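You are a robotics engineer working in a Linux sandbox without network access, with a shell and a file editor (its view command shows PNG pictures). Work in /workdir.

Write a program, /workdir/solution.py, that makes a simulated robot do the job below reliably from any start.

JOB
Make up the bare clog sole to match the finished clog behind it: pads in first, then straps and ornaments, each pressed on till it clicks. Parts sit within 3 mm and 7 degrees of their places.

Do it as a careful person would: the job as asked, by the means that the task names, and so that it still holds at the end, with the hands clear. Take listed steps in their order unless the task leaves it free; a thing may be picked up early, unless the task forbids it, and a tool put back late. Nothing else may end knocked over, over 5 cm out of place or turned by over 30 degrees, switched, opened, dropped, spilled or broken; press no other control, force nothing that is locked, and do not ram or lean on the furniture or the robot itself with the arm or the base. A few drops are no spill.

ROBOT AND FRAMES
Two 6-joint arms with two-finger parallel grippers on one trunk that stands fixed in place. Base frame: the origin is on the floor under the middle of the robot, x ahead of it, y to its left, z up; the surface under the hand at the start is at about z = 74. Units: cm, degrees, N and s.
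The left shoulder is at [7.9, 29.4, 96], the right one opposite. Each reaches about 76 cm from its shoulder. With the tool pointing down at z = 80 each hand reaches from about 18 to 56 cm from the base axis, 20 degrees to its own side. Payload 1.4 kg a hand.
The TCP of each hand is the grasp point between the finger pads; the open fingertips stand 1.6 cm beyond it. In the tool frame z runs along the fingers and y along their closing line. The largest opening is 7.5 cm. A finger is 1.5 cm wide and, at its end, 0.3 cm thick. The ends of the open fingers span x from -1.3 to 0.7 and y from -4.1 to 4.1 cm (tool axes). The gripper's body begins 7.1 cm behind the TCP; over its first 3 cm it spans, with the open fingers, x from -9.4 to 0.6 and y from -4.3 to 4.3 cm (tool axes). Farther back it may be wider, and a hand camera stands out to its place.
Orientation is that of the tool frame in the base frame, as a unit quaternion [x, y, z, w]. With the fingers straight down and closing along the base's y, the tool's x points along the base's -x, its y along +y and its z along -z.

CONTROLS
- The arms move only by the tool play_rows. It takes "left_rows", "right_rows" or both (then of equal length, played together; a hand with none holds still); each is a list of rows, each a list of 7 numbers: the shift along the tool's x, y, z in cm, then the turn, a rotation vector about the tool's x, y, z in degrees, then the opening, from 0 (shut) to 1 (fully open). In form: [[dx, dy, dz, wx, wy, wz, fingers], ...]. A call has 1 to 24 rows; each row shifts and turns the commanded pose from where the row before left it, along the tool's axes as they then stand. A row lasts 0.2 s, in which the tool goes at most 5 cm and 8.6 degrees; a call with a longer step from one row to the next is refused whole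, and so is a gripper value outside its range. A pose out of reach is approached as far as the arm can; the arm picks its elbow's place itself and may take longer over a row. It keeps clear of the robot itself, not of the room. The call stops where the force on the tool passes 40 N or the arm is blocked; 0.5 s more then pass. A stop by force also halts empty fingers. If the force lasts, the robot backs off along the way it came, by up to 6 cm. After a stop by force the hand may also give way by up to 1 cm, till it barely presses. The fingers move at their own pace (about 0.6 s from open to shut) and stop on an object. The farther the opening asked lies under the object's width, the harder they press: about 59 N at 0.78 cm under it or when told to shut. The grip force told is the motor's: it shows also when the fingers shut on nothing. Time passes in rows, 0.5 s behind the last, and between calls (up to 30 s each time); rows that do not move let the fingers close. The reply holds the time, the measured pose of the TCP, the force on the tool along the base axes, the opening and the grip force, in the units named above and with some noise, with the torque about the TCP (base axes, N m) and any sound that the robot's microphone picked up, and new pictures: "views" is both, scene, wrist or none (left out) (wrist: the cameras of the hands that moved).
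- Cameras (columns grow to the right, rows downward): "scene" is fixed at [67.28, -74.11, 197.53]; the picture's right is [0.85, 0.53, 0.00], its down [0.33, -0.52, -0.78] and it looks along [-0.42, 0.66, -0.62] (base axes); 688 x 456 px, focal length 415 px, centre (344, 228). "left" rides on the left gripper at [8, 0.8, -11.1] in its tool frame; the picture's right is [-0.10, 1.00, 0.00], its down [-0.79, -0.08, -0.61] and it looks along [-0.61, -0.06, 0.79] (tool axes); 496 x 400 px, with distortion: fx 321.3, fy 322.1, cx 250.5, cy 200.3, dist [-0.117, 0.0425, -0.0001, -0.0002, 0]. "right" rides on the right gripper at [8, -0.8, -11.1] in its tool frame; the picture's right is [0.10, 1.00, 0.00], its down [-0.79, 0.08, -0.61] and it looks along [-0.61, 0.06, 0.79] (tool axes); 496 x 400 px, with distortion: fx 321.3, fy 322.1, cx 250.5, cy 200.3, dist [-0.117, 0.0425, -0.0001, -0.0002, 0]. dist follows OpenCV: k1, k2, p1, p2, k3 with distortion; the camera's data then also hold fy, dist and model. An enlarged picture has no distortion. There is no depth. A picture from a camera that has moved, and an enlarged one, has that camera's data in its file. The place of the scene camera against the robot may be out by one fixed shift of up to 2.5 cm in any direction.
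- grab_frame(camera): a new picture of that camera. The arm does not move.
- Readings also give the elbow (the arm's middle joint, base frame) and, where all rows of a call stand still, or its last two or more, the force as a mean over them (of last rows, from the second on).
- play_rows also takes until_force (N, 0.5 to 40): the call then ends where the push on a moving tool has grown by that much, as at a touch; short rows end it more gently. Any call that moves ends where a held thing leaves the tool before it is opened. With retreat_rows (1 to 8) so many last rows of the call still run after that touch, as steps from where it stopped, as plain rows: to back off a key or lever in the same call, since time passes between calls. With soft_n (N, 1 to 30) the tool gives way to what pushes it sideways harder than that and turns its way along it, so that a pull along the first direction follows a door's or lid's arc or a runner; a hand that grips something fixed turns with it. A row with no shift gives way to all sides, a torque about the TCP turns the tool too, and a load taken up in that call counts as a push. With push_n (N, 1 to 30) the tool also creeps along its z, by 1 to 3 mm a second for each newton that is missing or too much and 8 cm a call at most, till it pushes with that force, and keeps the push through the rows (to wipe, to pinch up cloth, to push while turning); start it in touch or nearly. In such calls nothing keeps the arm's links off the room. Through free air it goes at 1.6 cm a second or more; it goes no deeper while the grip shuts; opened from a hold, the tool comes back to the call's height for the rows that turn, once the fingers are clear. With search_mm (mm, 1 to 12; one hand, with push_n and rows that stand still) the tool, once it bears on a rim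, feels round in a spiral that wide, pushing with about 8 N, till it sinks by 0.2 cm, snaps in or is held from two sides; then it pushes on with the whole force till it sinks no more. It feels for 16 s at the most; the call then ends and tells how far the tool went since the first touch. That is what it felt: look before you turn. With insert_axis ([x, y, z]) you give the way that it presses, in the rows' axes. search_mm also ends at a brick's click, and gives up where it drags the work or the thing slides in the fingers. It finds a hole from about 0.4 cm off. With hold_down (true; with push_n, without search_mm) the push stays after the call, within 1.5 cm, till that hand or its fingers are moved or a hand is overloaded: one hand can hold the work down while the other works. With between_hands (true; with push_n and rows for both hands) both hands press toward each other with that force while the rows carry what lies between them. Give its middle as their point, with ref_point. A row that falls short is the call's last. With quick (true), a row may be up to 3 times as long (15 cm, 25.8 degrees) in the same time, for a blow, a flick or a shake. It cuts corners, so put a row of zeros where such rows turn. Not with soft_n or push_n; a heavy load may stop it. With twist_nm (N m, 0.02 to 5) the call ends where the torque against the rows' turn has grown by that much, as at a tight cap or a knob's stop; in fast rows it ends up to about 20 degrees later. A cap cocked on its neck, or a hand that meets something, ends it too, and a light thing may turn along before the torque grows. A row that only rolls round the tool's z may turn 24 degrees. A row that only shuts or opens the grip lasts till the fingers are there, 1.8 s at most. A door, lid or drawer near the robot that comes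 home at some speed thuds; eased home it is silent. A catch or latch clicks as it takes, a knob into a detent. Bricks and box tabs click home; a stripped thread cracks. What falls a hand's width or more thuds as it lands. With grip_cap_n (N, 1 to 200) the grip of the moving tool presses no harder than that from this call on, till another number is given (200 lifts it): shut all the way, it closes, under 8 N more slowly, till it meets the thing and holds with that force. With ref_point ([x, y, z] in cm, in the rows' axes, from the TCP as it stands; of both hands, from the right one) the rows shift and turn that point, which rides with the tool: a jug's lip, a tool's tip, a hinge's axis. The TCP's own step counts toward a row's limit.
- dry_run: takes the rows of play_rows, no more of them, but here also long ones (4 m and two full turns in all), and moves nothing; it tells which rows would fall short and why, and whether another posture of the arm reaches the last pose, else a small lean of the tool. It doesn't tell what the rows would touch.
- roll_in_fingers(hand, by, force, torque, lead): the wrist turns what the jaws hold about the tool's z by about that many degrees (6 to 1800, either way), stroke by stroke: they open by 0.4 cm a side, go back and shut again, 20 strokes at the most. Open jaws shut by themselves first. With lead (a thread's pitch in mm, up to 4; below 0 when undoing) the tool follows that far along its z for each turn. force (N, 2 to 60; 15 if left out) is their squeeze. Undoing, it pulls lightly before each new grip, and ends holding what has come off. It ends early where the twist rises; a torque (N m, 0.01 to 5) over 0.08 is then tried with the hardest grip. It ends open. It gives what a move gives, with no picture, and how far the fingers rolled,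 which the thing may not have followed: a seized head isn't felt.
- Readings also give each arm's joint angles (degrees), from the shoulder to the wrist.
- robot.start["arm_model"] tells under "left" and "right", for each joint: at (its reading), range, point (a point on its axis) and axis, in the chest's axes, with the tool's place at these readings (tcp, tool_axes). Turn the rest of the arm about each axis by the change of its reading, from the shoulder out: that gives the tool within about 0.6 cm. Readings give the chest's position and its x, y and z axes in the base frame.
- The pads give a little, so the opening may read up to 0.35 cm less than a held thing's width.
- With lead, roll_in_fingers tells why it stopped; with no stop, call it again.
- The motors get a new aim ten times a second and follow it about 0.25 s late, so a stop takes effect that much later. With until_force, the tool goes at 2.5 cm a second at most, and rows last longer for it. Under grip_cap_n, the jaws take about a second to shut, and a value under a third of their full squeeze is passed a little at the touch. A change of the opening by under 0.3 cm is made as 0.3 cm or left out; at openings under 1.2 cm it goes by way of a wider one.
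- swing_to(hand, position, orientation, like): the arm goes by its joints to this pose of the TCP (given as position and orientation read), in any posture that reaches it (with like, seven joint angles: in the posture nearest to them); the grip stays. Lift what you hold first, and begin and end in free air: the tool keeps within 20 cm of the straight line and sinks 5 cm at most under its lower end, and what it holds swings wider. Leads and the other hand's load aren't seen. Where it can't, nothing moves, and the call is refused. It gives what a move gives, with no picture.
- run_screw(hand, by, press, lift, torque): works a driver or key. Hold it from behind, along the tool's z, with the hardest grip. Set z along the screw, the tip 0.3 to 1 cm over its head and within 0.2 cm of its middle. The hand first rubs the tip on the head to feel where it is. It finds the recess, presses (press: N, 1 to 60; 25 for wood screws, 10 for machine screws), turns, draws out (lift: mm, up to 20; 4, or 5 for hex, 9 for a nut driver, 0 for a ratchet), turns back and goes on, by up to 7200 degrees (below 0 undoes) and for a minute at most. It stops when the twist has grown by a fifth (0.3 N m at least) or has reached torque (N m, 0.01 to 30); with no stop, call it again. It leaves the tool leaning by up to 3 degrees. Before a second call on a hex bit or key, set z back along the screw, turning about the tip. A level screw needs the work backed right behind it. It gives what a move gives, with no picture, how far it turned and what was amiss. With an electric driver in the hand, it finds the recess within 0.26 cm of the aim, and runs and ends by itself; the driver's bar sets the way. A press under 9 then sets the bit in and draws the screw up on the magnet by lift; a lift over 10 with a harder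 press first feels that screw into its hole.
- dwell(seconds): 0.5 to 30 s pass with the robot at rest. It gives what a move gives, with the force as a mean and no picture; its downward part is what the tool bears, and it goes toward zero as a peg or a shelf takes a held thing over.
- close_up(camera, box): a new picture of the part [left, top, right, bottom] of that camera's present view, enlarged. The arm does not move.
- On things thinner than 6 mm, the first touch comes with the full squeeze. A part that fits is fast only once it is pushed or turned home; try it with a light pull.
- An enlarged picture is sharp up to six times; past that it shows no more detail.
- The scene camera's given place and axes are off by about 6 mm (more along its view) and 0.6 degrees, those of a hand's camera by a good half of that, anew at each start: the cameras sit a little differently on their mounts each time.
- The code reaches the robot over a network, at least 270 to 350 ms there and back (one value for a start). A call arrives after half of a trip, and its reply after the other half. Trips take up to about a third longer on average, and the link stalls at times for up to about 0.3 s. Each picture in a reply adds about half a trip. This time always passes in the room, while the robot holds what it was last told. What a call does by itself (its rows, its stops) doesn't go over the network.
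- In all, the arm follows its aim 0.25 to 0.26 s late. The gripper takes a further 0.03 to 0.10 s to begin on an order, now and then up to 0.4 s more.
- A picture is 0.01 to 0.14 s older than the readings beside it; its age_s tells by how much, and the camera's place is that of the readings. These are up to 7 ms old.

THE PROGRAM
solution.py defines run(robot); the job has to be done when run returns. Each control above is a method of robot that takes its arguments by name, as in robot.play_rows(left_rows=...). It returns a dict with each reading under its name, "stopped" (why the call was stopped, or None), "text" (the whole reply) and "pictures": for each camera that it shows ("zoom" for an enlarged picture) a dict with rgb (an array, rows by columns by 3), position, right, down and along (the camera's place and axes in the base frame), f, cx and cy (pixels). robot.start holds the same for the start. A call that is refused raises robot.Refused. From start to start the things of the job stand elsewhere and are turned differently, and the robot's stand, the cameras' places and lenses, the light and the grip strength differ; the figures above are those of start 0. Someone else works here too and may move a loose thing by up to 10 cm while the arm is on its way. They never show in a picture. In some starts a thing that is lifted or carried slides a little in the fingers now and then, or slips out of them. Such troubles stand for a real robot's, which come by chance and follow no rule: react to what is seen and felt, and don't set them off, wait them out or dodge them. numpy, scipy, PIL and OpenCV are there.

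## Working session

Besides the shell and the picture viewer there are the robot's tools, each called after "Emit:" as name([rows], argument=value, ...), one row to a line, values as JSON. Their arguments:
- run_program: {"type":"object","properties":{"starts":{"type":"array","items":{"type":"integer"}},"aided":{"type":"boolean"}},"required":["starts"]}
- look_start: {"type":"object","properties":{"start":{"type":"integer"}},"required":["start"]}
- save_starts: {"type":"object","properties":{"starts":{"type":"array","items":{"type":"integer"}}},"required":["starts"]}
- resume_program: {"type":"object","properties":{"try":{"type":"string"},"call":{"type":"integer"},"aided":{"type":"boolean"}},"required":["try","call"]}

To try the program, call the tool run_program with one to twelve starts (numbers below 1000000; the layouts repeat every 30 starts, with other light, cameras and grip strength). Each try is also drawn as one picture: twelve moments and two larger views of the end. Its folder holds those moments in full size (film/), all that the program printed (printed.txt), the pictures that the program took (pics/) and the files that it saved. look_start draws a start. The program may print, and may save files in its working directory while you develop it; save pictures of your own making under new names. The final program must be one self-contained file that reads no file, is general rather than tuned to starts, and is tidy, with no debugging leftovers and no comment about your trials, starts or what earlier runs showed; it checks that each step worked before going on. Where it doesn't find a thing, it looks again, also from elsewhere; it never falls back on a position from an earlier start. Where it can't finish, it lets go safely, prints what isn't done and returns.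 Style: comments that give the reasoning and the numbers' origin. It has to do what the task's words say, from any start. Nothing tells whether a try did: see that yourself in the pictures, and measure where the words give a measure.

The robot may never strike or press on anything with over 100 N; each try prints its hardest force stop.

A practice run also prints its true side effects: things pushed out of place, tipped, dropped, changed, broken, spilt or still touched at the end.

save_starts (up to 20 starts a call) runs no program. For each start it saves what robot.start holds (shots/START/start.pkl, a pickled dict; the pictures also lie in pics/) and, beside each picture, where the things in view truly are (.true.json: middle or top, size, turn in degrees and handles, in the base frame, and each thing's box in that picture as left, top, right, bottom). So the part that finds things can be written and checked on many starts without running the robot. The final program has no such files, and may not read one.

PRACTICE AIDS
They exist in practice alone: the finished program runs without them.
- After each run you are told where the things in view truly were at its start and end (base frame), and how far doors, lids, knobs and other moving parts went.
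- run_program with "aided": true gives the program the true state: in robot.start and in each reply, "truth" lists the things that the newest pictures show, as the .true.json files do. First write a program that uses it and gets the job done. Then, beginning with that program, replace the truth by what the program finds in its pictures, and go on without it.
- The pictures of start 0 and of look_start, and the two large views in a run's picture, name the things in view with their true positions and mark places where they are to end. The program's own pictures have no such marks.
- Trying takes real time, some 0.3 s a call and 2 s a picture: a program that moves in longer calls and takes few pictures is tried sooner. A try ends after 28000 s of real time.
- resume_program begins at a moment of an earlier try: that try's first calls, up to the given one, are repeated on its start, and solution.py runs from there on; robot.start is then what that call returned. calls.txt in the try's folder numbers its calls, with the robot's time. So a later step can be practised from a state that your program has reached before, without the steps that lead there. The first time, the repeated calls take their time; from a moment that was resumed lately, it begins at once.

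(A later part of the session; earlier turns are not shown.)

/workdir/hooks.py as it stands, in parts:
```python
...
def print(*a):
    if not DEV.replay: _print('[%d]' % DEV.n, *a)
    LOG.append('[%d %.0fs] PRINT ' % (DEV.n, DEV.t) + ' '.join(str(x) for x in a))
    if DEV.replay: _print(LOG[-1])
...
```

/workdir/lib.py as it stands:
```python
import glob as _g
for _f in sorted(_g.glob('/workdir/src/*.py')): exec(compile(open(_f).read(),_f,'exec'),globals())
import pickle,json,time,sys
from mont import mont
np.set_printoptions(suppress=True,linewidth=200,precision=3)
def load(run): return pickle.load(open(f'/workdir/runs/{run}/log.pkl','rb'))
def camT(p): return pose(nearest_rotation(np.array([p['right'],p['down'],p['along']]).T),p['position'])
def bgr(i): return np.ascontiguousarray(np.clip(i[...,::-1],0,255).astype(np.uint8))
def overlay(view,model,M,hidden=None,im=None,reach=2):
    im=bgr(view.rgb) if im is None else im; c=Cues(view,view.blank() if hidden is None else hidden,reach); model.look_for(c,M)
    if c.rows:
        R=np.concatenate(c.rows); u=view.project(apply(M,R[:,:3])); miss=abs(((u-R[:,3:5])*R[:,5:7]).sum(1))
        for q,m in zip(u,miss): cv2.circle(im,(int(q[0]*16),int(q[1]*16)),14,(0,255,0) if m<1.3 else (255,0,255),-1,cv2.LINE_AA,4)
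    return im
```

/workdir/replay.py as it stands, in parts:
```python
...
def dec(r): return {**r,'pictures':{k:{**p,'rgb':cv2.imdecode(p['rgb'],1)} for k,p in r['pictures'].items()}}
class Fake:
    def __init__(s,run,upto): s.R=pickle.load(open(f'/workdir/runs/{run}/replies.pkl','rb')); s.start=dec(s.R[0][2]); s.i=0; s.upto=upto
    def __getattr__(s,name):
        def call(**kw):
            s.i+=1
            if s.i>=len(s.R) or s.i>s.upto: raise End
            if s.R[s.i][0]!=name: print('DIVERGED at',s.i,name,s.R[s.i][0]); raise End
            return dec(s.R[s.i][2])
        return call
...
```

Emit:
run_program(starts=[19,21,13,25], aided=true)

```text
start 19: the program ran to its end; ended at 200 s after 108 calls; force stops 0; side effects: none; picture: runs/026_start19/film.png
truly, at the start (base frame, cm): bare clog sole middle [53.9, 8.4, 75.7], turned -86.0 degrees; round clog pad middle [51.4, -9.2, 74.4], turned -116.0 degrees; long clog pad middle [65.2, 3.1, 74.4], turned -80.0 degrees; yellow clog strap middle [61.7, 26.2, 76.2], turned -94.0 degrees; brass ornament middle [42.1, 3.2, 74.4], turned -84.0 degrees; red clog strap middle [61.4, 39.3, 76.8], turned -81.0 degrees; flower ornament middle [41.6, -7.5, 74.4], turned -78.0 degrees; blue clog strap middle [42.9, 21.1, 77.4], turned -125.0 degrees; brass ornament middle [45.2, -12.1, 74.4], turned -122.0 degrees; red tape gun middle [55.7, 54.2, 76.9], turned 5.0 degrees; knob rose middle [54.3, -42.0, 74.4], turned -90.0 degrees; small brown carton right bottom flap middle [44.1, 74.5, 74.4], turned to -0.0 degrees (shut 90.0, open 0.0); small brown carton back bottom flap middle [43.7, 78.0, 75.1], turned to 0.0 degrees (shut 90.0, open 0.0)
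truly, at the end (base frame, cm): bare clog sole middle [53.9, 8.4, 75.7], turned -86.0 degrees; round clog pad middle [51.4, -9.2, 74.4], turned -116.0 degrees; long clog pad middle [65.2, 3.1, 74.4], turned -80.0 degrees; yellow clog strap middle [61.7, 26.2, 76.2], turned -94.0 degrees; brass ornament middle [42.1, 3.2, 74.4], turned -84.0 degrees; red clog strap middle [61.4, 39.3, 76.8], turned -81.0 degrees; flower ornament middle [41.6, -7.5, 74.4], turned -78.0 degrees; blue clog strap middle [42.9, 21.1, 77.4], turned -125.0 degrees; brass ornament middle [45.2, -12.1, 74.4], turned -122.0 degrees; knob rose middle [54.3, -42.0, 74.4], turned -90.0 degrees; keyhole shield middle [53.8, -48.0, 74.4], turned -90.0 degrees; latch follower middle [54.3, -54.2, 75.1], turned -90.0 degrees; red tape gun middle [55.7, 54.2, 76.9], turned 5.0 degrees; latch bolt middle [60.4, -49.3, 74.9], turned -90.0 degrees
truly, parts that move: small brown carton right bottom flap turns from 90 (shut) to 0 (open) degrees: -0 at the start, -0 to -0 on the way, -0 at the end; small brown carton back bottom flap turns from 90 (shut) to 0 (open) degrees: 0 at the start, 0 to 0 on the way, 0 at the end
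[75] The long pad: the way down is no longer free.
[79] The long pad: no arm reaches it.
[81] The long pad: no arm reaches it.
[83] The long pad: no arm reaches it.
[85] The long pad: no arm reaches it.
[87] The long pad: no arm reaches it.
[89] The long pad: no arm reaches it.
[91] The long pad: no arm reaches it.
[93] The long pad: no arm reaches it.
[95] The long pad: no arm reaches it.
[97] The long pad: no arm reaches it.
[99] The long pad: no arm reaches it.
[101] The long pad: no arm reaches it.
[103] The long pad: no arm reaches it.
[105] The long pad: no arm reaches it.
[107] The long pad: no arm reaches it.
[107] The long pad is given up.
[108] Not done: long pad, round pad, yellow strap, red strap, blue strap, brass ornament, brass ornament, flower ornament.
[108] cpu 58

start 21: the program ran to its end; ended at 1271 s after 1064 calls; force stops 0; side effects: none; picture: runs/026_start21/film.png
truly, at the start (base frame, cm): bare clog sole middle [59.3, 18.1, 75.7], turned -107.0 degrees; round clog pad middle [64.6, -2.9, 74.4], turned -121.0 degrees; long clog pad middle [52.6, -9.5, 74.4], turned -90.0 degrees; yellow clog strap middle [68.0, 36.1, 76.2], turned -79.0 degrees; brass ornament middle [47.7, 8.1, 74.4], turned -52.0 degrees; red clog strap middle [63.1, 43.9, 76.8], turned -87.0 degrees; flower ornament middle [39.4, -4.6, 74.4], turned -92.0 degrees; blue clog strap middle [50.3, 40.7, 77.4], turned -100.0 degrees; brass ornament middle [47.0, -10.5, 74.4], turned -68.0 degrees; knob rose middle [54.3, -37.0, 74.4], turned -90.0 degrees
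truly, at the end (base frame, cm): bare clog sole middle [59.3, 18.3, 75.7], turned -107.0 degrees; round clog pad middle [61.5, 26.0, 77.2], turned -108.0 degrees; long clog pad middle [58.1, 13.3, 77.2], turned -107.0 degrees; yellow clog strap middle [57.0, 10.0, 78.6], turned -107.0 degrees; brass ornament middle [58.9, 17.4, 83.1], turned -20.0 degrees; red clog strap middle [58.0, 13.7, 79.2], turned -107.0 degrees; flower ornament middle [58.0, 13.7, 81.9], turned 73.0 degrees; blue clog strap middle [58.9, 17.4, 79.8], turned -107.0 degrees; brass ornament middle [57.0, 10.0, 80.8], turned -43.0 degrees; latch follower middle [54.3, -49.2, 75.1], turned -90.0 degrees; knob rose middle [54.3, -37.0, 74.4], turned -90.0 degrees; latch bolt middle [60.4, -44.3, 74.9], turned -90.0 degrees; red tape gun middle [55.7, 59.2, 76.9], turned 5.0 degrees
truly, parts that move: small brown carton right bottom flap turns from 90 (shut) to 0 (open) degrees: -0 at the start, -0 to -0 on the way, -0 at the end; small brown carton back top flap turns from 90 (shut) to 0 (open) degrees: 0 at the start, 0 to 0 on the way, 0 at the end; small brown carton back wall turns from 90 (shut) to 0 (open) degrees: 178 at the start, 178 to 178 on the way, 178 at the end; small brown carton back bottom flap turns from 90 (shut) to 0 (open) degrees: 0 at the start, 0 to 0 on the way, 0 at the end
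[180] The long pad: the sole was not where it had been seen.
[251] The long pad: it slipped out of the fingers.
[355] The round pad: it was not where it had been seen.
[755] The brass ornament: the fingers didn't come to rest beside it.
[819] The brass ornament: the fingers didn't come to rest beside it.
[930] The flower ornament: the way down is no longer free.
[1064] The clog is made up.
[1064] cpu 41

start 13: the program ran to its end; ended at 1269 s after 820 calls; force stops 0; side effects: clog sole on the floor; picture: runs/026_start13/film.png
truly, at the start (base frame, cm): bare clog sole middle [59.3, 7.9, 75.7], turned -94.0 degrees; round clog pad middle [65.2, -9.7, 74.4], turned -74.0 degrees; long clog pad middle [50.9, -17.4, 74.4], turned -85.0 degrees; yellow clog strap middle [57.4, 27.1, 76.2], turned -114.0 degrees; brass ornament middle [45.6, -3.2, 74.4], turned 110.0 degrees; red clog strap middle [72.0, 26.2, 76.8], turned -79.0 degrees; flower ornament middle [42.6, -13.5, 74.4], turned -58.0 degrees; blue clog strap middle [47.3, 31.8, 77.4], turned -105.0 degrees; brass ornament middle [43.6, -8.6, 74.4], turned -120.0 degrees; knob rose middle [54.3, -47.0, 74.4], turned -90.0 degrees; keyhole shield middle [53.8, -53.0, 74.4], turned -90.0 degrees; latch bolt middle [60.4, -54.3, 74.9], turned -90.0 degrees; latch follower middle [54.3, -59.2, 75.1], turned -90.0 degrees
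truly, at the end (base frame, cm): bare clog sole middle [30.8, 11.2, 1.7], turned 126.0 degrees; round clog pad middle [65.2, -9.7, 74.4], turned -74.0 degrees; long clog pad middle [48.1, 24.0, 74.4], turned 121.0 degrees; yellow clog strap middle [57.4, 27.1, 76.2], turned -114.0 degrees; brass ornament middle [45.6, -3.2, 74.4], turned 110.0 degrees; red clog strap middle [72.0, 26.2, 76.8], turned -79.0 degrees; flower ornament middle [42.6, -13.5, 74.4], turned -58.0 degrees; blue clog strap middle [47.3, 31.8, 77.4], turned -105.0 degrees; brass ornament middle [43.6, -8.6, 74.4], turned -120.0 degrees; knob rose middle [54.3, -47.0, 74.4], turned -90.0 degrees; keyhole shield middle [53.8, -53.0, 74.4], turned -90.0 degrees; red tape gun middle [55.7, 49.2, 76.9], turned 5.0 degrees; latch follower middle [54.3, -59.2, 75.1], turned -90.0 degrees; small brown carton back bottom flap middle [43.7, 73.0, 75.1], turned to 0.0 degrees (shut 90.0, open 0.0); latch bolt middle [60.4, -54.3, 74.9], turned -90.0 degrees
truly, parts that move: small brown carton back bottom flap turns from 90 (shut) to 0 (open) degrees: 0 at the start, 0 to 0 on the way, 0 at the end; small brown carton right bottom flap turns from 90 (shut) to 0 (open) degrees: -0 at the start, -0 to -0 on the way, -0 at the end; small brown carton right wall turns from 90 (shut) to 0 (open) degrees: 2 at the start, 2 to 2 on the way, 2 at the end; small brown carton back wall turns from 90 (shut) to 0 (open) degrees: 178 at the start, 178 to 178 on the way, 178 at the end; small brown carton right top flap turns from 90 (shut) to 0 (open) degrees: -0 at the start, -0 to -0 on the way, -0 at the end; small brown carton back top flap turns from 90 (shut) to 0 (open) degrees: 0 at the start, 0 to 0 on the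 way, 0 at the end
[166] The long pad: the fingers didn't shut on it as they should.
[313] The long pad: the sole was not where it had been seen.
[360] The long pad: the sole is nowhere to be seen.
[406] The long pad: the sole is nowhere to be seen.
[452] The long pad: the sole is nowhere to be seen.
[498] The long pad: the sole is nowhere to be seen.
[544] The long pad: the sole is nowhere to be seen.
[588] The long pad: no arm reaches its seat.
[635] The long pad: the sole is nowhere to be seen.
[681] The long pad: the sole is nowhere to be seen.
[727] The long pad: the sole is nowhere to be seen.
[773] The long pad: the sole is nowhere to be seen.
[819] The long pad: the sole is nowhere to be seen.
[819] The long pad is given up.
[820] Not done: long pad, round pad, yellow strap, red strap, blue strap, brass ornament, brass ornament, flower ornament.
[820] cpu 69

start 25: the program ran to its end; ended at 784 s after 564 calls; force stops 0; side effects: none; picture: runs/026_start25/film.png
truly, at the start (base frame, cm): bare clog sole middle [54.0, 14.7, 75.7], turned -84.0 degrees; round clog pad middle [65.7, 4.4, 74.4], turned -115.0 degrees; long clog pad middle [52.5, -3.9, 74.4], turned -103.0 degrees; yellow clog strap middle [57.1, 31.2, 76.2], turned -77.0 degrees; brass ornament middle [42.9, 15.0, 74.4], turned -93.0 degrees; red clog strap middle [58.7, 43.2, 75.0], turned -38.0 degrees; blue clog strap middle [44.8, 32.7, 77.4], turned -118.0 degrees; brass ornament middle [50.2, -12.2, 74.4], turned -62.0 degrees; latch follower middle [54.3, -49.2, 75.1], turned -90.0 degrees; keyhole shield middle [53.8, -43.0, 74.4], turned -90.0 degrees; knob rose middle [54.3, -37.0, 74.4], turned -90.0 degrees; latch bolt middle [60.4, -44.3, 74.9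], turned -90.0 degrees; red tape gun middle [55.7, 59.2, 76.9], turned 5.0 degrees; small brown carton right bottom flap middle [44.1, 79.5, 74.4], turned to -0.0 degrees (shut 90.0, open 0.0); dead bolt middle [66.3, -45.8, 75.2], turned -90.0 degrees
truly, at the end (base frame, cm): bare clog sole middle [54.0, 14.7, 75.7], turned -84.0 degrees; round clog pad middle [52.9, 22.6, 77.2], turned -84.0 degrees; long clog pad middle [54.8, 9.6, 77.2], turned -84.0 degrees; yellow clog strap middle [55.1, 6.2, 78.6], turned -84.0 degrees; red clog strap middle [53.4, 33.5, 75.0], turned -132.0 degrees; blue clog strap middle [44.8, 32.7, 77.4], turned -118.0 degrees; brass ornament middle [50.2, -12.2, 74.4], turned -62.0 degrees; keyhole shield middle [53.8, -43.0, 74.4], turned -90.0 degrees; latch follower middle [54.3, -49.2, 75.1], turned -90.0 degrees; knob rose middle [54.3, -37.0, 74.4], turned -90.0 degrees; latch bolt middle [60.4, -44.3, 74.9], turned -90.0 degrees; red tape gun middle [55.7, 59.2, 76.9], turned 5.0 degrees
truly, parts that move: small brown carton right bottom flap turns from 90 (shut) to 0 (open) degrees: -0 at the start, -0 to -0 on the way, -0 at the end; small brown carton back wall turns from 90 (shut) to 0 (open) degrees: 178 at the start, 178 to 178 on the way, 178 at the end; small brown carton back top flap turns from 90 (shut) to 0 (open) degrees: 0 at the start, 0 to 0 on the way, 0 at the end; small brown carton back bottom flap turns from 90 (shut) to 0 (open) degrees: 0 at the start, 0 to 0 on the way, 0 at the end; small brown carton right top flap turns from 90 (shut) to 0 (open) degrees: -0 at the start, -0 to -0 on the way, -0 at the end; small brown carton right wall turns from 90 (shut) to 0 (open) degrees: 2 at the start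, 2 to 2 on the way, 2 at the end
[71] The long pad: it was not where it had been seen.
[408] The red strap: it was not where it had been seen.
[419] The red strap: it was not where it had been seen.
[430] The red strap: it was not where it had been seen.
[441] The red strap: it was not where it had been seen.
[452] The red strap: it was not where it had been seen.
[463] The red strap: it was not where it had been seen.
[474] The red strap: it was not where it had been seen.
[485] The red strap: it was not where it had been seen.
[496] The red strap: it was not where it had been seen.
[507] The red strap: it was not where it had been seen.
[518] The red strap: it was not where it had been seen.
[529] The red strap: it was not where it had been seen.
[540] The red strap: it was not where it had been seen.
[551] The red strap: it was not where it had been seen.
[562] The red strap: it was not where it had been seen.
[562] The red strap is given up.
[564] Not done: red strap, blue strap, brass ornament, brass ornament, flower ornament.
[564] cpu 45
```

```bash
cd /workdir && cp -r src src_026 && grep -vE "confirm|    off" runs/026_start13/log.txt | cut -c1-175 | sed -n '1,60p'
```

```text
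[3 5s] find_sole [59.12  8.04 76.73] -91.8
[48 72s] calib miss 0.13 n 14 scores [1.0, 1.0, 1.0, 1.0, 0.98, 0.98, 0.99, 0.99, 0.98, 0.98, 0.98, 1.0, 1.0, 1.0] fing [0.86, 0.92] vs truth [0.02 0.33 0.  ] yaw -93.0/-94.0 
[48 72s]     left [ 0.1   0.52  0.16 -0.26  1.46 -0.89] [-0.25 -0.31  0.44] [-0.06  0.19 -0.5  -0.36  0.13  0.11]
[48 72s]     right [ 0.13  0.3   0.08  0.51 -0.11  2.52] [ 0.25 -0.29  0.1 ] [-0.23  0.11  0.59  0.05  0.15 -0.06]
[53 82s] PATTERN [78.48  6.   81.06] -89.8 [('bra', 'blu', 0.0), ('bra', 'yel', 0.0), ('flo', 'red', -30.0)]
[72 108s] MOVE long pad [ 51.16 -17.63] lean 1 right tilt 1 width 4.0 carry to [ 44. -20.] lean 0
[95 139s]   touch_down True load 3.5 
[95 139s]   felt z 73.85 seen 73.76
[106 151s]   settle True steps 11 [ 0.05  0.05  0.04  0.09 -0.12 -0.1 ]
[107 153s]   gripped gap 3.84 of 4.00 vs truth [-0.12  0.13 -0.15] yaw 96.0/-85.0 tilt 0
[110 155s]   held gap 3.84 [0.04 0.02 0.1  0.06 0.07 0.  ] score 0.97 vs truth [-0.11  0.16 -0.28] yaw 96.0/-85.0 tilt 1
[123 174s]   touch_down True load 4.0 
[123 174s]   let go, load 4.0 gap 3.84
[126 179s] MOVE long pad [ 43.7  -20.09] lean 0 left tilt 35 width 6.2 home
[139 200s]   touch_down True load 3.4 
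[139 200s]   felt z 74.23 seen 74.09
[162 226s]   settle True steps 23 [-0.03  0.02  0.09 -0.07 -0.07  0.02]
[163 228s]   gripped gap 0.00 of 6.20 vs truth [-5.92  4.84  0.23] yaw 29.8/91.0 tilt 0
[163 228s]   let go, load -0.1 gap 0.00
[166 235s] PRINT The long pad: the fingers didn't shut on it as they should.
[169 240s] find_sole [59.32  8.2  77.35] -93.1
[173 247s] MOVE long pad [ 49.74 -25.15] lean 0 right tilt 0 width 4.0 carry to [ 44. -20.] lean 0
[189 271s]   touch_down True load 4.2 
[189 271s]   felt z 73.81 seen 73.76
[197 280s]   settle True steps 8 [ 0.18 -0.02  0.    0.15 -0.65 -0.08]
[198 282s]   gripped gap 3.84 of 4.00 vs truth [-0.19  0.1  -0.19] yaw 91.5/91.0 tilt 0
[205 287s]   held gap 3.84 [-0.06  0.02  0.02 -0.05  0.33  0.05] score 0.94 vs truth [-0.09  0.07 -0.25] yaw 91.4/91.0 tilt 1
[219 307s]   touch_down True load 3.8 
[219 307s]   let go, load 3.8 gap 3.84
[222 312s] MOVE long pad [ 43.66 -20.07] lean 0 left tilt 39 width 6.2 home
[237 335s]   touch_down True load 3.6 
[237 335s]   felt z 74.27 seen 74.16
[250 350s]   settle True steps 13 [-0.09  0.01 -0.06 -0.03  0.1  -0.06]
[251 352s]   gripped gap 6.05 of 6.20 vs truth [ 0.07 -0.13  0.27] yaw 30.2/29.0 tilt 0
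[254 354s]   held gap 6.05 [-0.12  0.01  0.04  0.11 -0.14 -0.11] score 0.75 vs truth [ 0.06 -0.21  0.2 ] yaw 30.2/29.0 tilt 1
[258 360s]   held gap 6.05 [-0.1   0.01  0.1   0.12 -1.15 -0.15] score 0.72 vs truth [ 0.14  0.12 -0.1 ] yaw 87.1/86.0 tilt 0
[258 360s]   sole [59.33  8.25 77.38] -92.9 score 1.00 vs truth [ 0.03  0.35 -0.02] yaw -92.9/-94.0 tilt 0
[260 363s]   sole [59.23  8.3  77.37] -92.9 score 1.00 vs truth [-0.07  0.4  -0.03] yaw -92.9/-94.0 tilt 0
[263 365s]   held gap 6.05 [-0.1   0.    0.1   0.17 -1.26 -0.15] score 0.62 vs truth [ 0.15  0.24 -0.09] yaw 86.9/86.0 tilt 0
[263 365s]   sole [59.25  8.28 77.44] -92.9 score 1.00 vs truth [-0.04  0.38  0.04] yaw -92.9/-94.0 tilt 0
[270 372s]   held gap 6.05 [-0.1   0.02  0.1   0.16 -1.08 -0.14] score 0.57 vs truth [ 0.08  0.26 -0.15] yaw 87.3/86.0 tilt 1
[270 372s]   sole [59.2   8.27 77.41] -92.9 score 0.92 vs truth [-0.09  0.37  0.01] yaw -92.9/-94.0 tilt 0
[277 379s]   held gap 6.05 [-0.1   0.02  0.09  0.17 -0.91 -0.14] score 0.58 vs truth [ 0.07  0.18 -0.11] yaw 87.2/86.0 tilt 1
[277 379s]   sole [59.21  8.2  77.44] -92.9 score 0.91 vs truth [-0.09  0.3   0.04] yaw -92.9/-94.0 tilt 0
[278 381s] IN long pad steps 17
[279 382s]   touch_down True load 5.2 
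[279 382s]   let go, load 5.2 gap 6.05
[285 391s]   sole [59.32  8.2  77.38] -93.0 score 1.00 vs truth [ 0.03  0.3  -0.02] yaw -93.0/-94.0 tilt 0
[287 391s] MEASURE long pad False
[287 391s] MOVE long pad [59.18  2.81] lean 1 left tilt 30 width 6.2 home
[300 407s]   touch_down True load 3.5 
[300 407s]   felt z 77.11 seen 77.17
[305 414s]   settle True steps 5 [ 0.16 -0.02 -0.02 -0.14 -0.27  0.15]
[306 416s]   gripped gap 6.05 of 6.20 vs truth [-0.03  0.18 -0.09] yaw 85.3/86.0 tilt 1
[309 417s]   held gap 6.05 [-0.    0.02 -0.13  0.1   0.39 -0.18] score 0.60 vs truth [ 0.02  0.22 -0.05] yaw 85.1/86.0 tilt 3
[312 422s] GONE round pad
[313 422s]   held gap 6.05 [ 0.    0.02 -0.14  0.14  0.43 -0.2 ] score 0.59 vs truth [0.05 0.11 0.06] yaw 87.3/88.0 tilt 2
[313 422s] PRINT The long pad: the sole was not where it had been seen.
[360 499s] PRINT The long pad: the sole is nowhere to be seen.
[367 511s]    TEXT heard: thud, thud, thud, thud
```

View /workdir/runs/026_start13/film.png

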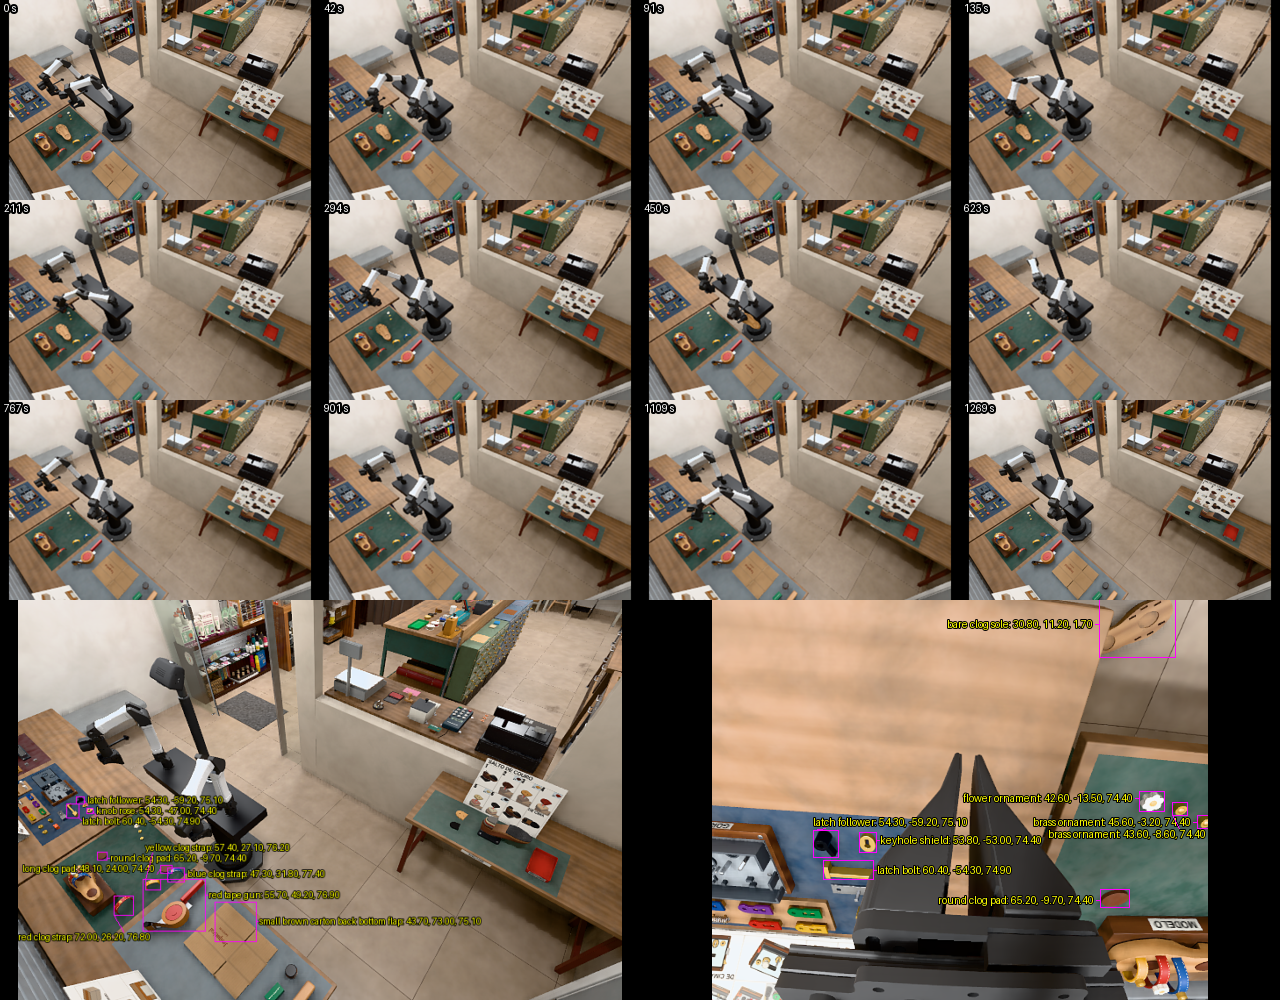

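```bash
cd /workdir && cat tr.py; python3 tr.py 026_start13 "long clog pad" 258 316 | cut -c1-150; python3 tr.py 026_start13 "bare clog sole" 258 316 | cut -c1-150; grep -E "    off" runs/026_start13/log.txt | cut -c1-100 | head -20; python3 replay.py 026_start13 270 276 277 284 285 286 287 308 309
```

```text
"""python3 tr.py RUN name from to : truth series of a thing (only changes)"""
import pickle,sys
R=pickle.load(open(f'/workdir/runs/{sys.argv[1]}/replies.pkl','rb')); last=None
for i,(nm,kw,r) in enumerate(R):
    if int(sys.argv[3])<=i<=int(sys.argv[4]):
        t=[(t['centre'],t['yaw'],t['tilt']) for t in r.get('truth') or [] if sys.argv[2] in t['name']]
        if t and t!=last: print(i,t); last=t
258 [([53.9, 3.3, 86.5], 86.0, 0)]
259 [([59.1, 2.5, 80.7], 86.0, 0)]
260 [([59.2, 2.5, 80.8], 86.0, 0)]
261 [([59.0, 2.6, 78.6], 86.0, 0)]
264 [([58.9, 2.7, 78.3], 86.0, 1)]
265 [([58.9, 2.8, 77.9], 86.0, 1)]
266 [([58.9, 2.8, 77.8], 86.0, 1)]
267 [([59.0, 2.7, 77.8], 86.0, 1)]
268 [([59.0, 2.7, 77.7], 86.0, 1)]
279 [([59.0, 2.7, 77.6], 86.0, 1)]
306 [([59.0, 2.8, 77.6], 86.0, 1)]
307 [([58.1, 3.0, 79.1], 86.0, 3)]
308 [([58.1, 2.9, 79.1], 86.0, 3)]
310 [([53.7, 3.6, 84.3], 86.0, 5)]
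311 [([55.2, 3.1, 84.1], 88.0, 2)]
314 [([53.3, 3.7, 83.2], 88.0, 6)]
315 [([51.4, 11.7, 90.5], 69.0, 17)]
258 [([59.3, 7.9, 75.7], -94.0, 0)]
300 [([59.3, 7.9, 75.7], -93.0, 0)]
306 [([59.2, 8.0, 75.7], -94.0, 0)]
307 [([58.3, 8.1, 77.1], -94.0, 3)]
308 [([58.3, 8.1, 77.2], -94.0, 2)]
310 [([53.8, 8.8, 82.4], -94.0, 5)]
311 [([55.3, 8.3, 82.3], -92.0, 1)]
313 [([55.3, 8.3, 82.2], -92.0, 1)]
314 [([53.2, 8.9, 81.4], -91.0, 5)]
315 [([52.7, 16.8, 88.6], -111.0, 16)]
[263 365s]     off [-0.1  -0.09  1.27 -0.26  0.15 -0.18] load 1.5
[264 367s]     off [-0.03 -0.01  0.96  0.02  0.02 -0.14] load 1.7
[265 368s]     off [0.01 0.09 0.58 0.35 0.09 0.2 ] load 0.6
[266 370s]     off [0.07 0.1  0.46 0.43 0.06 0.25] load 1.2
[267 371s]     off [ 0.   -0.04  0.48  0.1   0.22  0.26] load -0.3
[270 372s]     off [ 0.03 -0.06  0.35  0.33  0.17  0.2 ] load 2.0
[271 374s]     off [ 0.01 -0.09  0.35  0.24  0.22  0.2 ] load 4.1
[272 375s]     off [-0.02 -0.05  0.36  0.24  0.21  0.16] load 0.7
[273 376s]     off [-0.01 -0.04  0.34  0.22  0.13  0.13] load 1.0
[274 378s]     off [-0.02 -0.06  0.34  0.18  0.15  0.13] load 3.2
[277 379s]     off [ 0.03 -0.04  0.35  0.32  0.04  0.19] load 0.4
[278 381s]     off [ 0.04 -0.03  0.31  0.31  0.04  0.18] load 3.3Traceback (most recent call last):
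  File "/workdir/replay.py", line 37, in <module>
    show(calls)
    ~~~~^^^^^^^
  File "/workdir/replay.py", line 24, in show
    ims.append(bgr(list(DEV.replies[n][2]['pictures'].values())[0]['rgb']));labs.append(n);continue
                        ~~~~~~~~~~~^^^
IndexError: list index out of range
```

View /workdir/v/a.png

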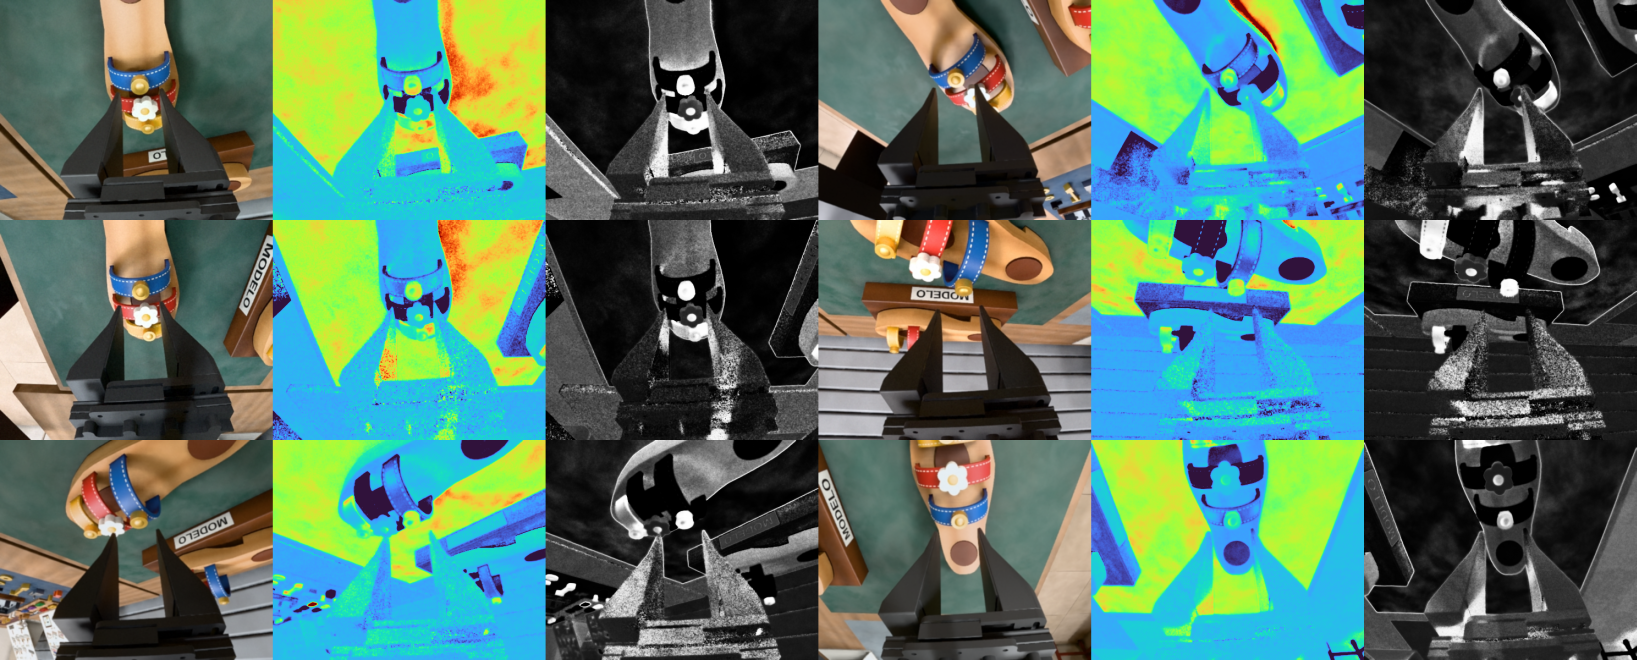

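```bash
cd /workdir && python3 - <<'EOF'
import pickle
R=pickle.load(open('runs/026_start13/replies.pkl','rb'))
print([(i,n) for i,(n,k,d) in enumerate(R) if 250<i<314 and d['pictures']])
EOF
python3 replay.py 026_start13 254 263 277 285 286 309
```

```text
[(253, 'grab_frame'), (254, 'close_up'), (257, 'grab_frame'), (258, 'close_up'), (260, 'grab_frame'), (262, 'grab_frame'), (263, 'close_up'), (269, 'grab_frame'), (270, 'close_up'), (276, 'grab_frame'), (277, 'close_up'), (285, 'grab_frame'), (286, 'close_up'), (287, 'close_up'), (289, 'grab_frame'), (290, 'close_up'), (292, 'grab_frame'), (293, 'close_up'), (308, 'grab_frame'), (309, 'close_up'), (312, 'grab_frame'), (313, 'close_up')]Traceback (most recent call last):
  File "/workdir/replay.py", line 37, in <module>
    show(calls)
    ~~~~^^^^^^^
  File "/workdir/replay.py", line 24, in show
    ims.append(bgr(list(DEV.replies[n][2]['pictures'].values())[0]['rgb']));labs.append(n);continue
                        ~~~~~~~~~~~^^^
IndexError: list index out of range
```

View /workdir/v/a.png

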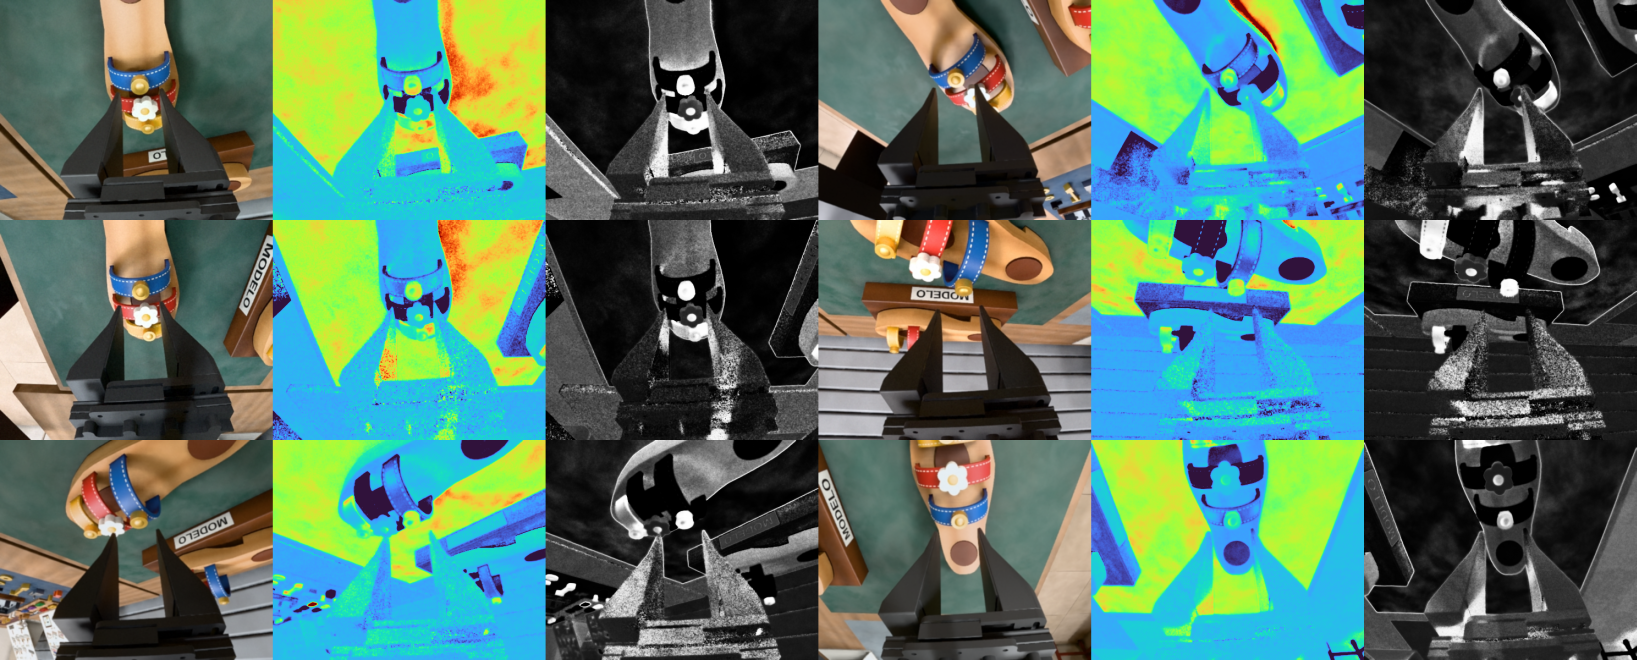

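```bash
cd /workdir && rm -f v/a.png; python3 replay.py 026_start13 2>&1 | grep -E "EXC|DIVERGED|Error|File|MEASURE" | head
```

```text
[166 235s] EXC   ~~~~~~~~~~~~^^^^^^
  File "/workdir/src/h_job.py", line 256, in advance
  File "/workdir/src/h_job.py", line 122, in pick
  File "/workdir/src/h_job.py", line 91, in give_up
  File "/workdir/src/h_job.py", line 296, in run
  File "/workdir/src/h_job.py", line 282, in make_up_clog
  File "/workdir/src/h_job.py", line 271, in persist
TypeError: catching classes that do not inherit from BaseException is not allowed
  File "dev.py", line 56, in run
  File "/workdir/src/h_job.py", line 297, in run
```

```bash
cd /workdir && sed -i 's/^class Fake:$/class Fake:\n    class Refused(Exception): pass/' replay.py && python3 replay.py 026_start13 254 263 277 285 286 309 && ls -la v/a.png
```

```text
-rw-r--r-- 1 agent agent 1646738 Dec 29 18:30 v/a.png
```

View /workdir/v/a.png

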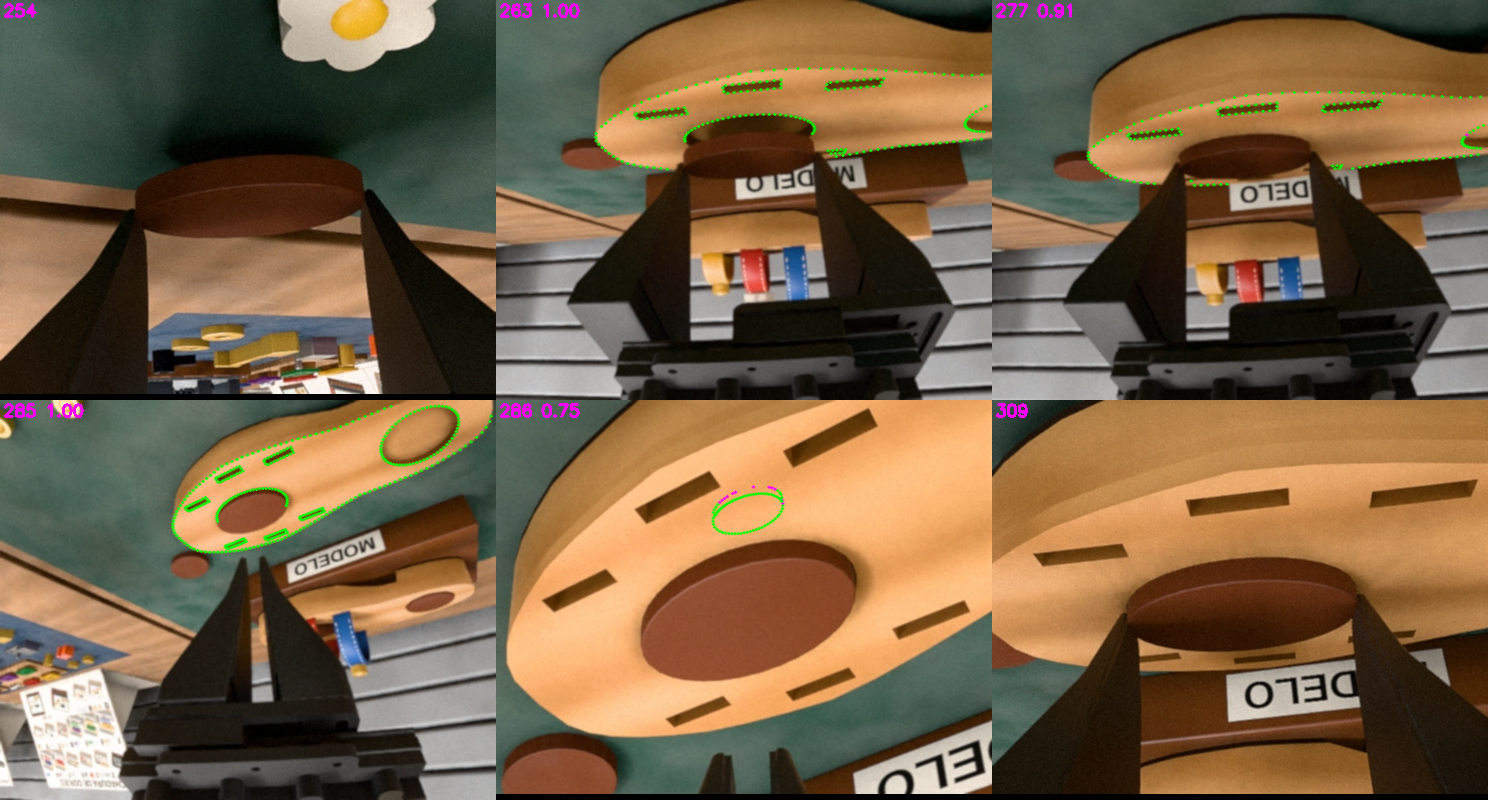

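```bash
cd /workdir && grep -vE "confirm" runs/026_start21/log.txt | cut -c1-150 | sed -n '6,110p' | grep -vE "held gap|  sole " ; python3 tr.py 026_start21 "long clog pad" 130 345 | tr '\n' ' ' | sed 's/[][(),]//g'; echo; python3 tr.py 026_start21 "bare clog sole" 130 345 | tr '\n' ' '| sed 's/[][(),]//g'
```

```text
[75 113s] MOVE long pad [52.76 -9.76] lean 1 right tilt 7 width 4.0 carry to [48. -4.] lean 0
[88 131s]   touch_down True load 3.3 
[88 131s]   felt z 73.83 seen 73.74
[95 139s]   settle True steps 7 [-0.15 -0.09 -0.04 -0.18  0.41  0.04]
[96 141s]   gripped gap 3.89 of 4.00 vs truth [-0.01  0.29 -0.17] yaw 89.8/-90.0 tilt 0
[113 159s]   touch_down True load 3.2 
[113 159s]   let go, load 3.2 gap 3.89
[116 165s] MOVE long pad [48.02 -3.92] lean 0 left tilt 23 width 6.2 home
[131 186s]   touch_down True load 4.0 
[131 186s]   felt z 74.29 seen 74.19
[146 203s]   settle True steps 15 [ 0.02  0.14 -0.06  0.29 -0.04  0.15]
[147 205s]   gripped gap 6.11 of 6.20 vs truth [ 0.25 -0.19  0.29] yaw 59.7/-120.0 tilt 0
[161 218s]     off [ 0.16 -0.03  1.15 -0.06 -0.14  0.03] load 0.6
[162 220s]     off [ 0.17 -0.01  0.48 -0.04 -0.21 -0.13] load -0.4
[163 221s]     off [ 0.17 -0.03  0.39 -0.3  -0.18 -0.14] load 0.7
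[164 222s]     off [ 0.15 -0.06  0.26 -0.31 -0.14 -0.14] load 0.6
[164 222s] IN long pad steps 5
[167 225s]   touch_down True load 3.9 
[167 225s]   let go, load 3.9 gap 6.11
[176 235s] MEASURE long pad True [-0.07  0.11  0.02  0.08 -0.01 -0.58] score 0.96
[178 238s] GONE round pad
[180 238s] PRINT The long pad: the sole was not where it had been seen.
[182 242s] find_sole [59.79 18.5  77.57] -107.2
[190 250s] MEASURE long pad True [-0.07  0.11  0.02  0.07 -0.01 -0.62] score 0.94
[206 268s]   touch_down True load 3.7 
[213 277s] PRESS [4, 7, 11, 14, 18, 20, 2] no click 
[219 282s] MEASURE long pad False
[223 285s] MEASURE long pad False
[223 285s] MOVE long pad [58.46 13.25] lean 2 left tilt 25 width 6.2 home
[243 306s]   touch_down True load 3.7 
[243 306s]   felt z 77.22 seen 77.13
[249 313s]   settle True steps 6 [-0.01  0.03  0.03  0.06  0.29 -0.11]
[250 315s]   gripped gap 6.04 of 6.20 vs truth [0.73 0.07 0.32] yaw 72.9/-107.0 tilt 4
[251 316s]    TEXT stopped in row 3 (left hand): the held thing left the tool; the commanded pose is now the measured one
[251 316s] PRINT The long pad: it slipped out of the fingers.
[254 320s] find_sole [59.78 18.75 77.46] -107.7
[260 324s] MEASURE long pad True [-0.15  0.04 -0.01 -0.06  0.    0.23] score 0.98
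[272 338s]   touch_down True load 3.2 
[279 347s] PRESS [7, 7, 12, 14, 18, 22, 2] no click 
[286 354s] MEASURE long pad True [-0.13  0.13 -0.01 -0.06  0.    0.45] score 0.97
[286 354s] MOVE round pad [65.06 -2.88] lean 0 right tilt 47 width 4.2 carry to [48.  0.] lean 0
[311 388s]   touch_down True load 3.3 
[311 388s]   felt z 73.96 seen 73.93
[322 399s]   settle True steps 11 [ 0.01 -0.   -0.    0.01  0.21  0.04]
[323 401s]   gripped gap 4.09 of 4.20 vs truth [-0.12  0.36 -0.04] yaw 59.9/-121.0 tilt 0
[345 426s]   touch_down True load 3.3 
[345 426s]   let go, load 3.3 gap 4.09
[348 431s] MOVE round pad [47.96  0.06] lean 0 left tilt 30 width 5.0 home
[355 444s] PRINT The round pad: it was not where it had been seen.
[358 449s] find_sole [59.79 18.74 77.51] -107.6
[361 452s] MOVE round pad [41.2   3.39] lean 0 right tilt 8 width 4.2 carry to [48. -4.] lean 0
[376 475s]   touch_down True load 3.3 
[376 475s]   felt z 73.91 seen 73.80
[379 478s]   settle True steps 3 [-0.06  0.18 -0.02  0.32 -0.44  0.24]
[380 480s]   gripped gap 4.09 of 4.20 vs truth [ 0.06  0.41 -0.09] yaw 61.2/-118.0 tilt 0
[396 497s]   touch_down True load 3.1 
[396 497s]   let go, load 3.1 gap 4.09
[399 502s] MOVE round pad [47.92 -4.01] lean 0 left tilt 35 width 5.0 home
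[418 528s]   touch_down True load 3.4 
[418 528s]   felt z 74.26 seen 74.16
[427 537s]   settle True steps 9 [ 0.03 -0.11  0.09 -0.01 -0.   -0.05]
[428 539s]   gripped gap 4.88 of 5.00 vs truth [0.17 0.08 0.26] yaw 60.8/-119.0 tilt 0
[440 551s]     off [-0.06 -0.09  1.55 -0.32  0.2  -0.18] load 1.0
[441 553s]     off [-0.01 -0.06  1.39 -0.32 -0.21 -0.01] load 1.3
[442 554s]     off [ 0.01 -0.05  1.29 -0.37 -0.26  0.13] load 1.5
[443 555s]     off [-0.01  0.02  1.07 -0.15 -0.2   0.13] load 0.3
[444 556s]     off [-0.04  0.09  0.66  0.16 -0.09  0.11] load 1.8
[447 557s]     off [-0.02  0.09  0.55  1.29 -0.05  0.06] load 1.7
[448 559s]     off [-0.02  0.1   0.33  1.36 -0.03  0.06] load 0.7
[449 560s]     off [-0.04  0.01  0.19  0.94  0.16 -0.17] load 1.6
[449 560s] IN round pad steps 11
[453 564s]   touch_down True load 3.9 
[453 564s]   let go, load 3.9 gap 4.88
[460 572s] MEASURE round pad True [-0.04  0.12 -0.01 -0.04 -0.   -0.94] score 0.97
[473 587s]   touch_down True load 3.4 
[480 596s] PRESS [6, 9, 12, 15, 18, 22, 4] no click 
[485 601s] MEASURE round pad True [-0.02 -0.02 -0.01 -0.05 -0.   -0.77] score 0.94
130 48.1 -4.3 74.4 -120.0 0 147 48.2 -4.2 74.4 -120.0 0 148 47.8 -4.1 76.3 -120.0 1 149 47.9 -4.1 76.3 -120.0 1 151 44.7 -2.5 85.3 -120.0 1 152 55.5 14.1 85.7 -107.0 0 155 59.0 12.7 82.5 -107.0 3 156 59.4 12.6 82.5 -107.0 4 157 57.5 13.2 80.3 -107.0 0 159 58.2 13.1 78.8 -107.0 0 160 57.7 13.3 78.2 -107.0 1 161 57.6 13.3 78.2 -107.0 1 162 57.7 13.3 77.8 -107.0 0 163 57.9 13.3 77.8 -107.0 0 164 57.8 13.1 77.5 -107.0 0 165 57.8 13.2 77.5 -107.0 0 211 57.8 13.1 77.3 -107.0 4 250 57.8 13.2 77.3 -107.0 4 251 58.0 13.4 77.2 -107.0 0 272 58.1 13.4 77.2 -107.0 0 
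130 59.3 18.1 75.7 -107.0 0 250 59.2 18.1 75.7 -107.0 0 251 59.3 18.3 75.7 -107.0 0 
```

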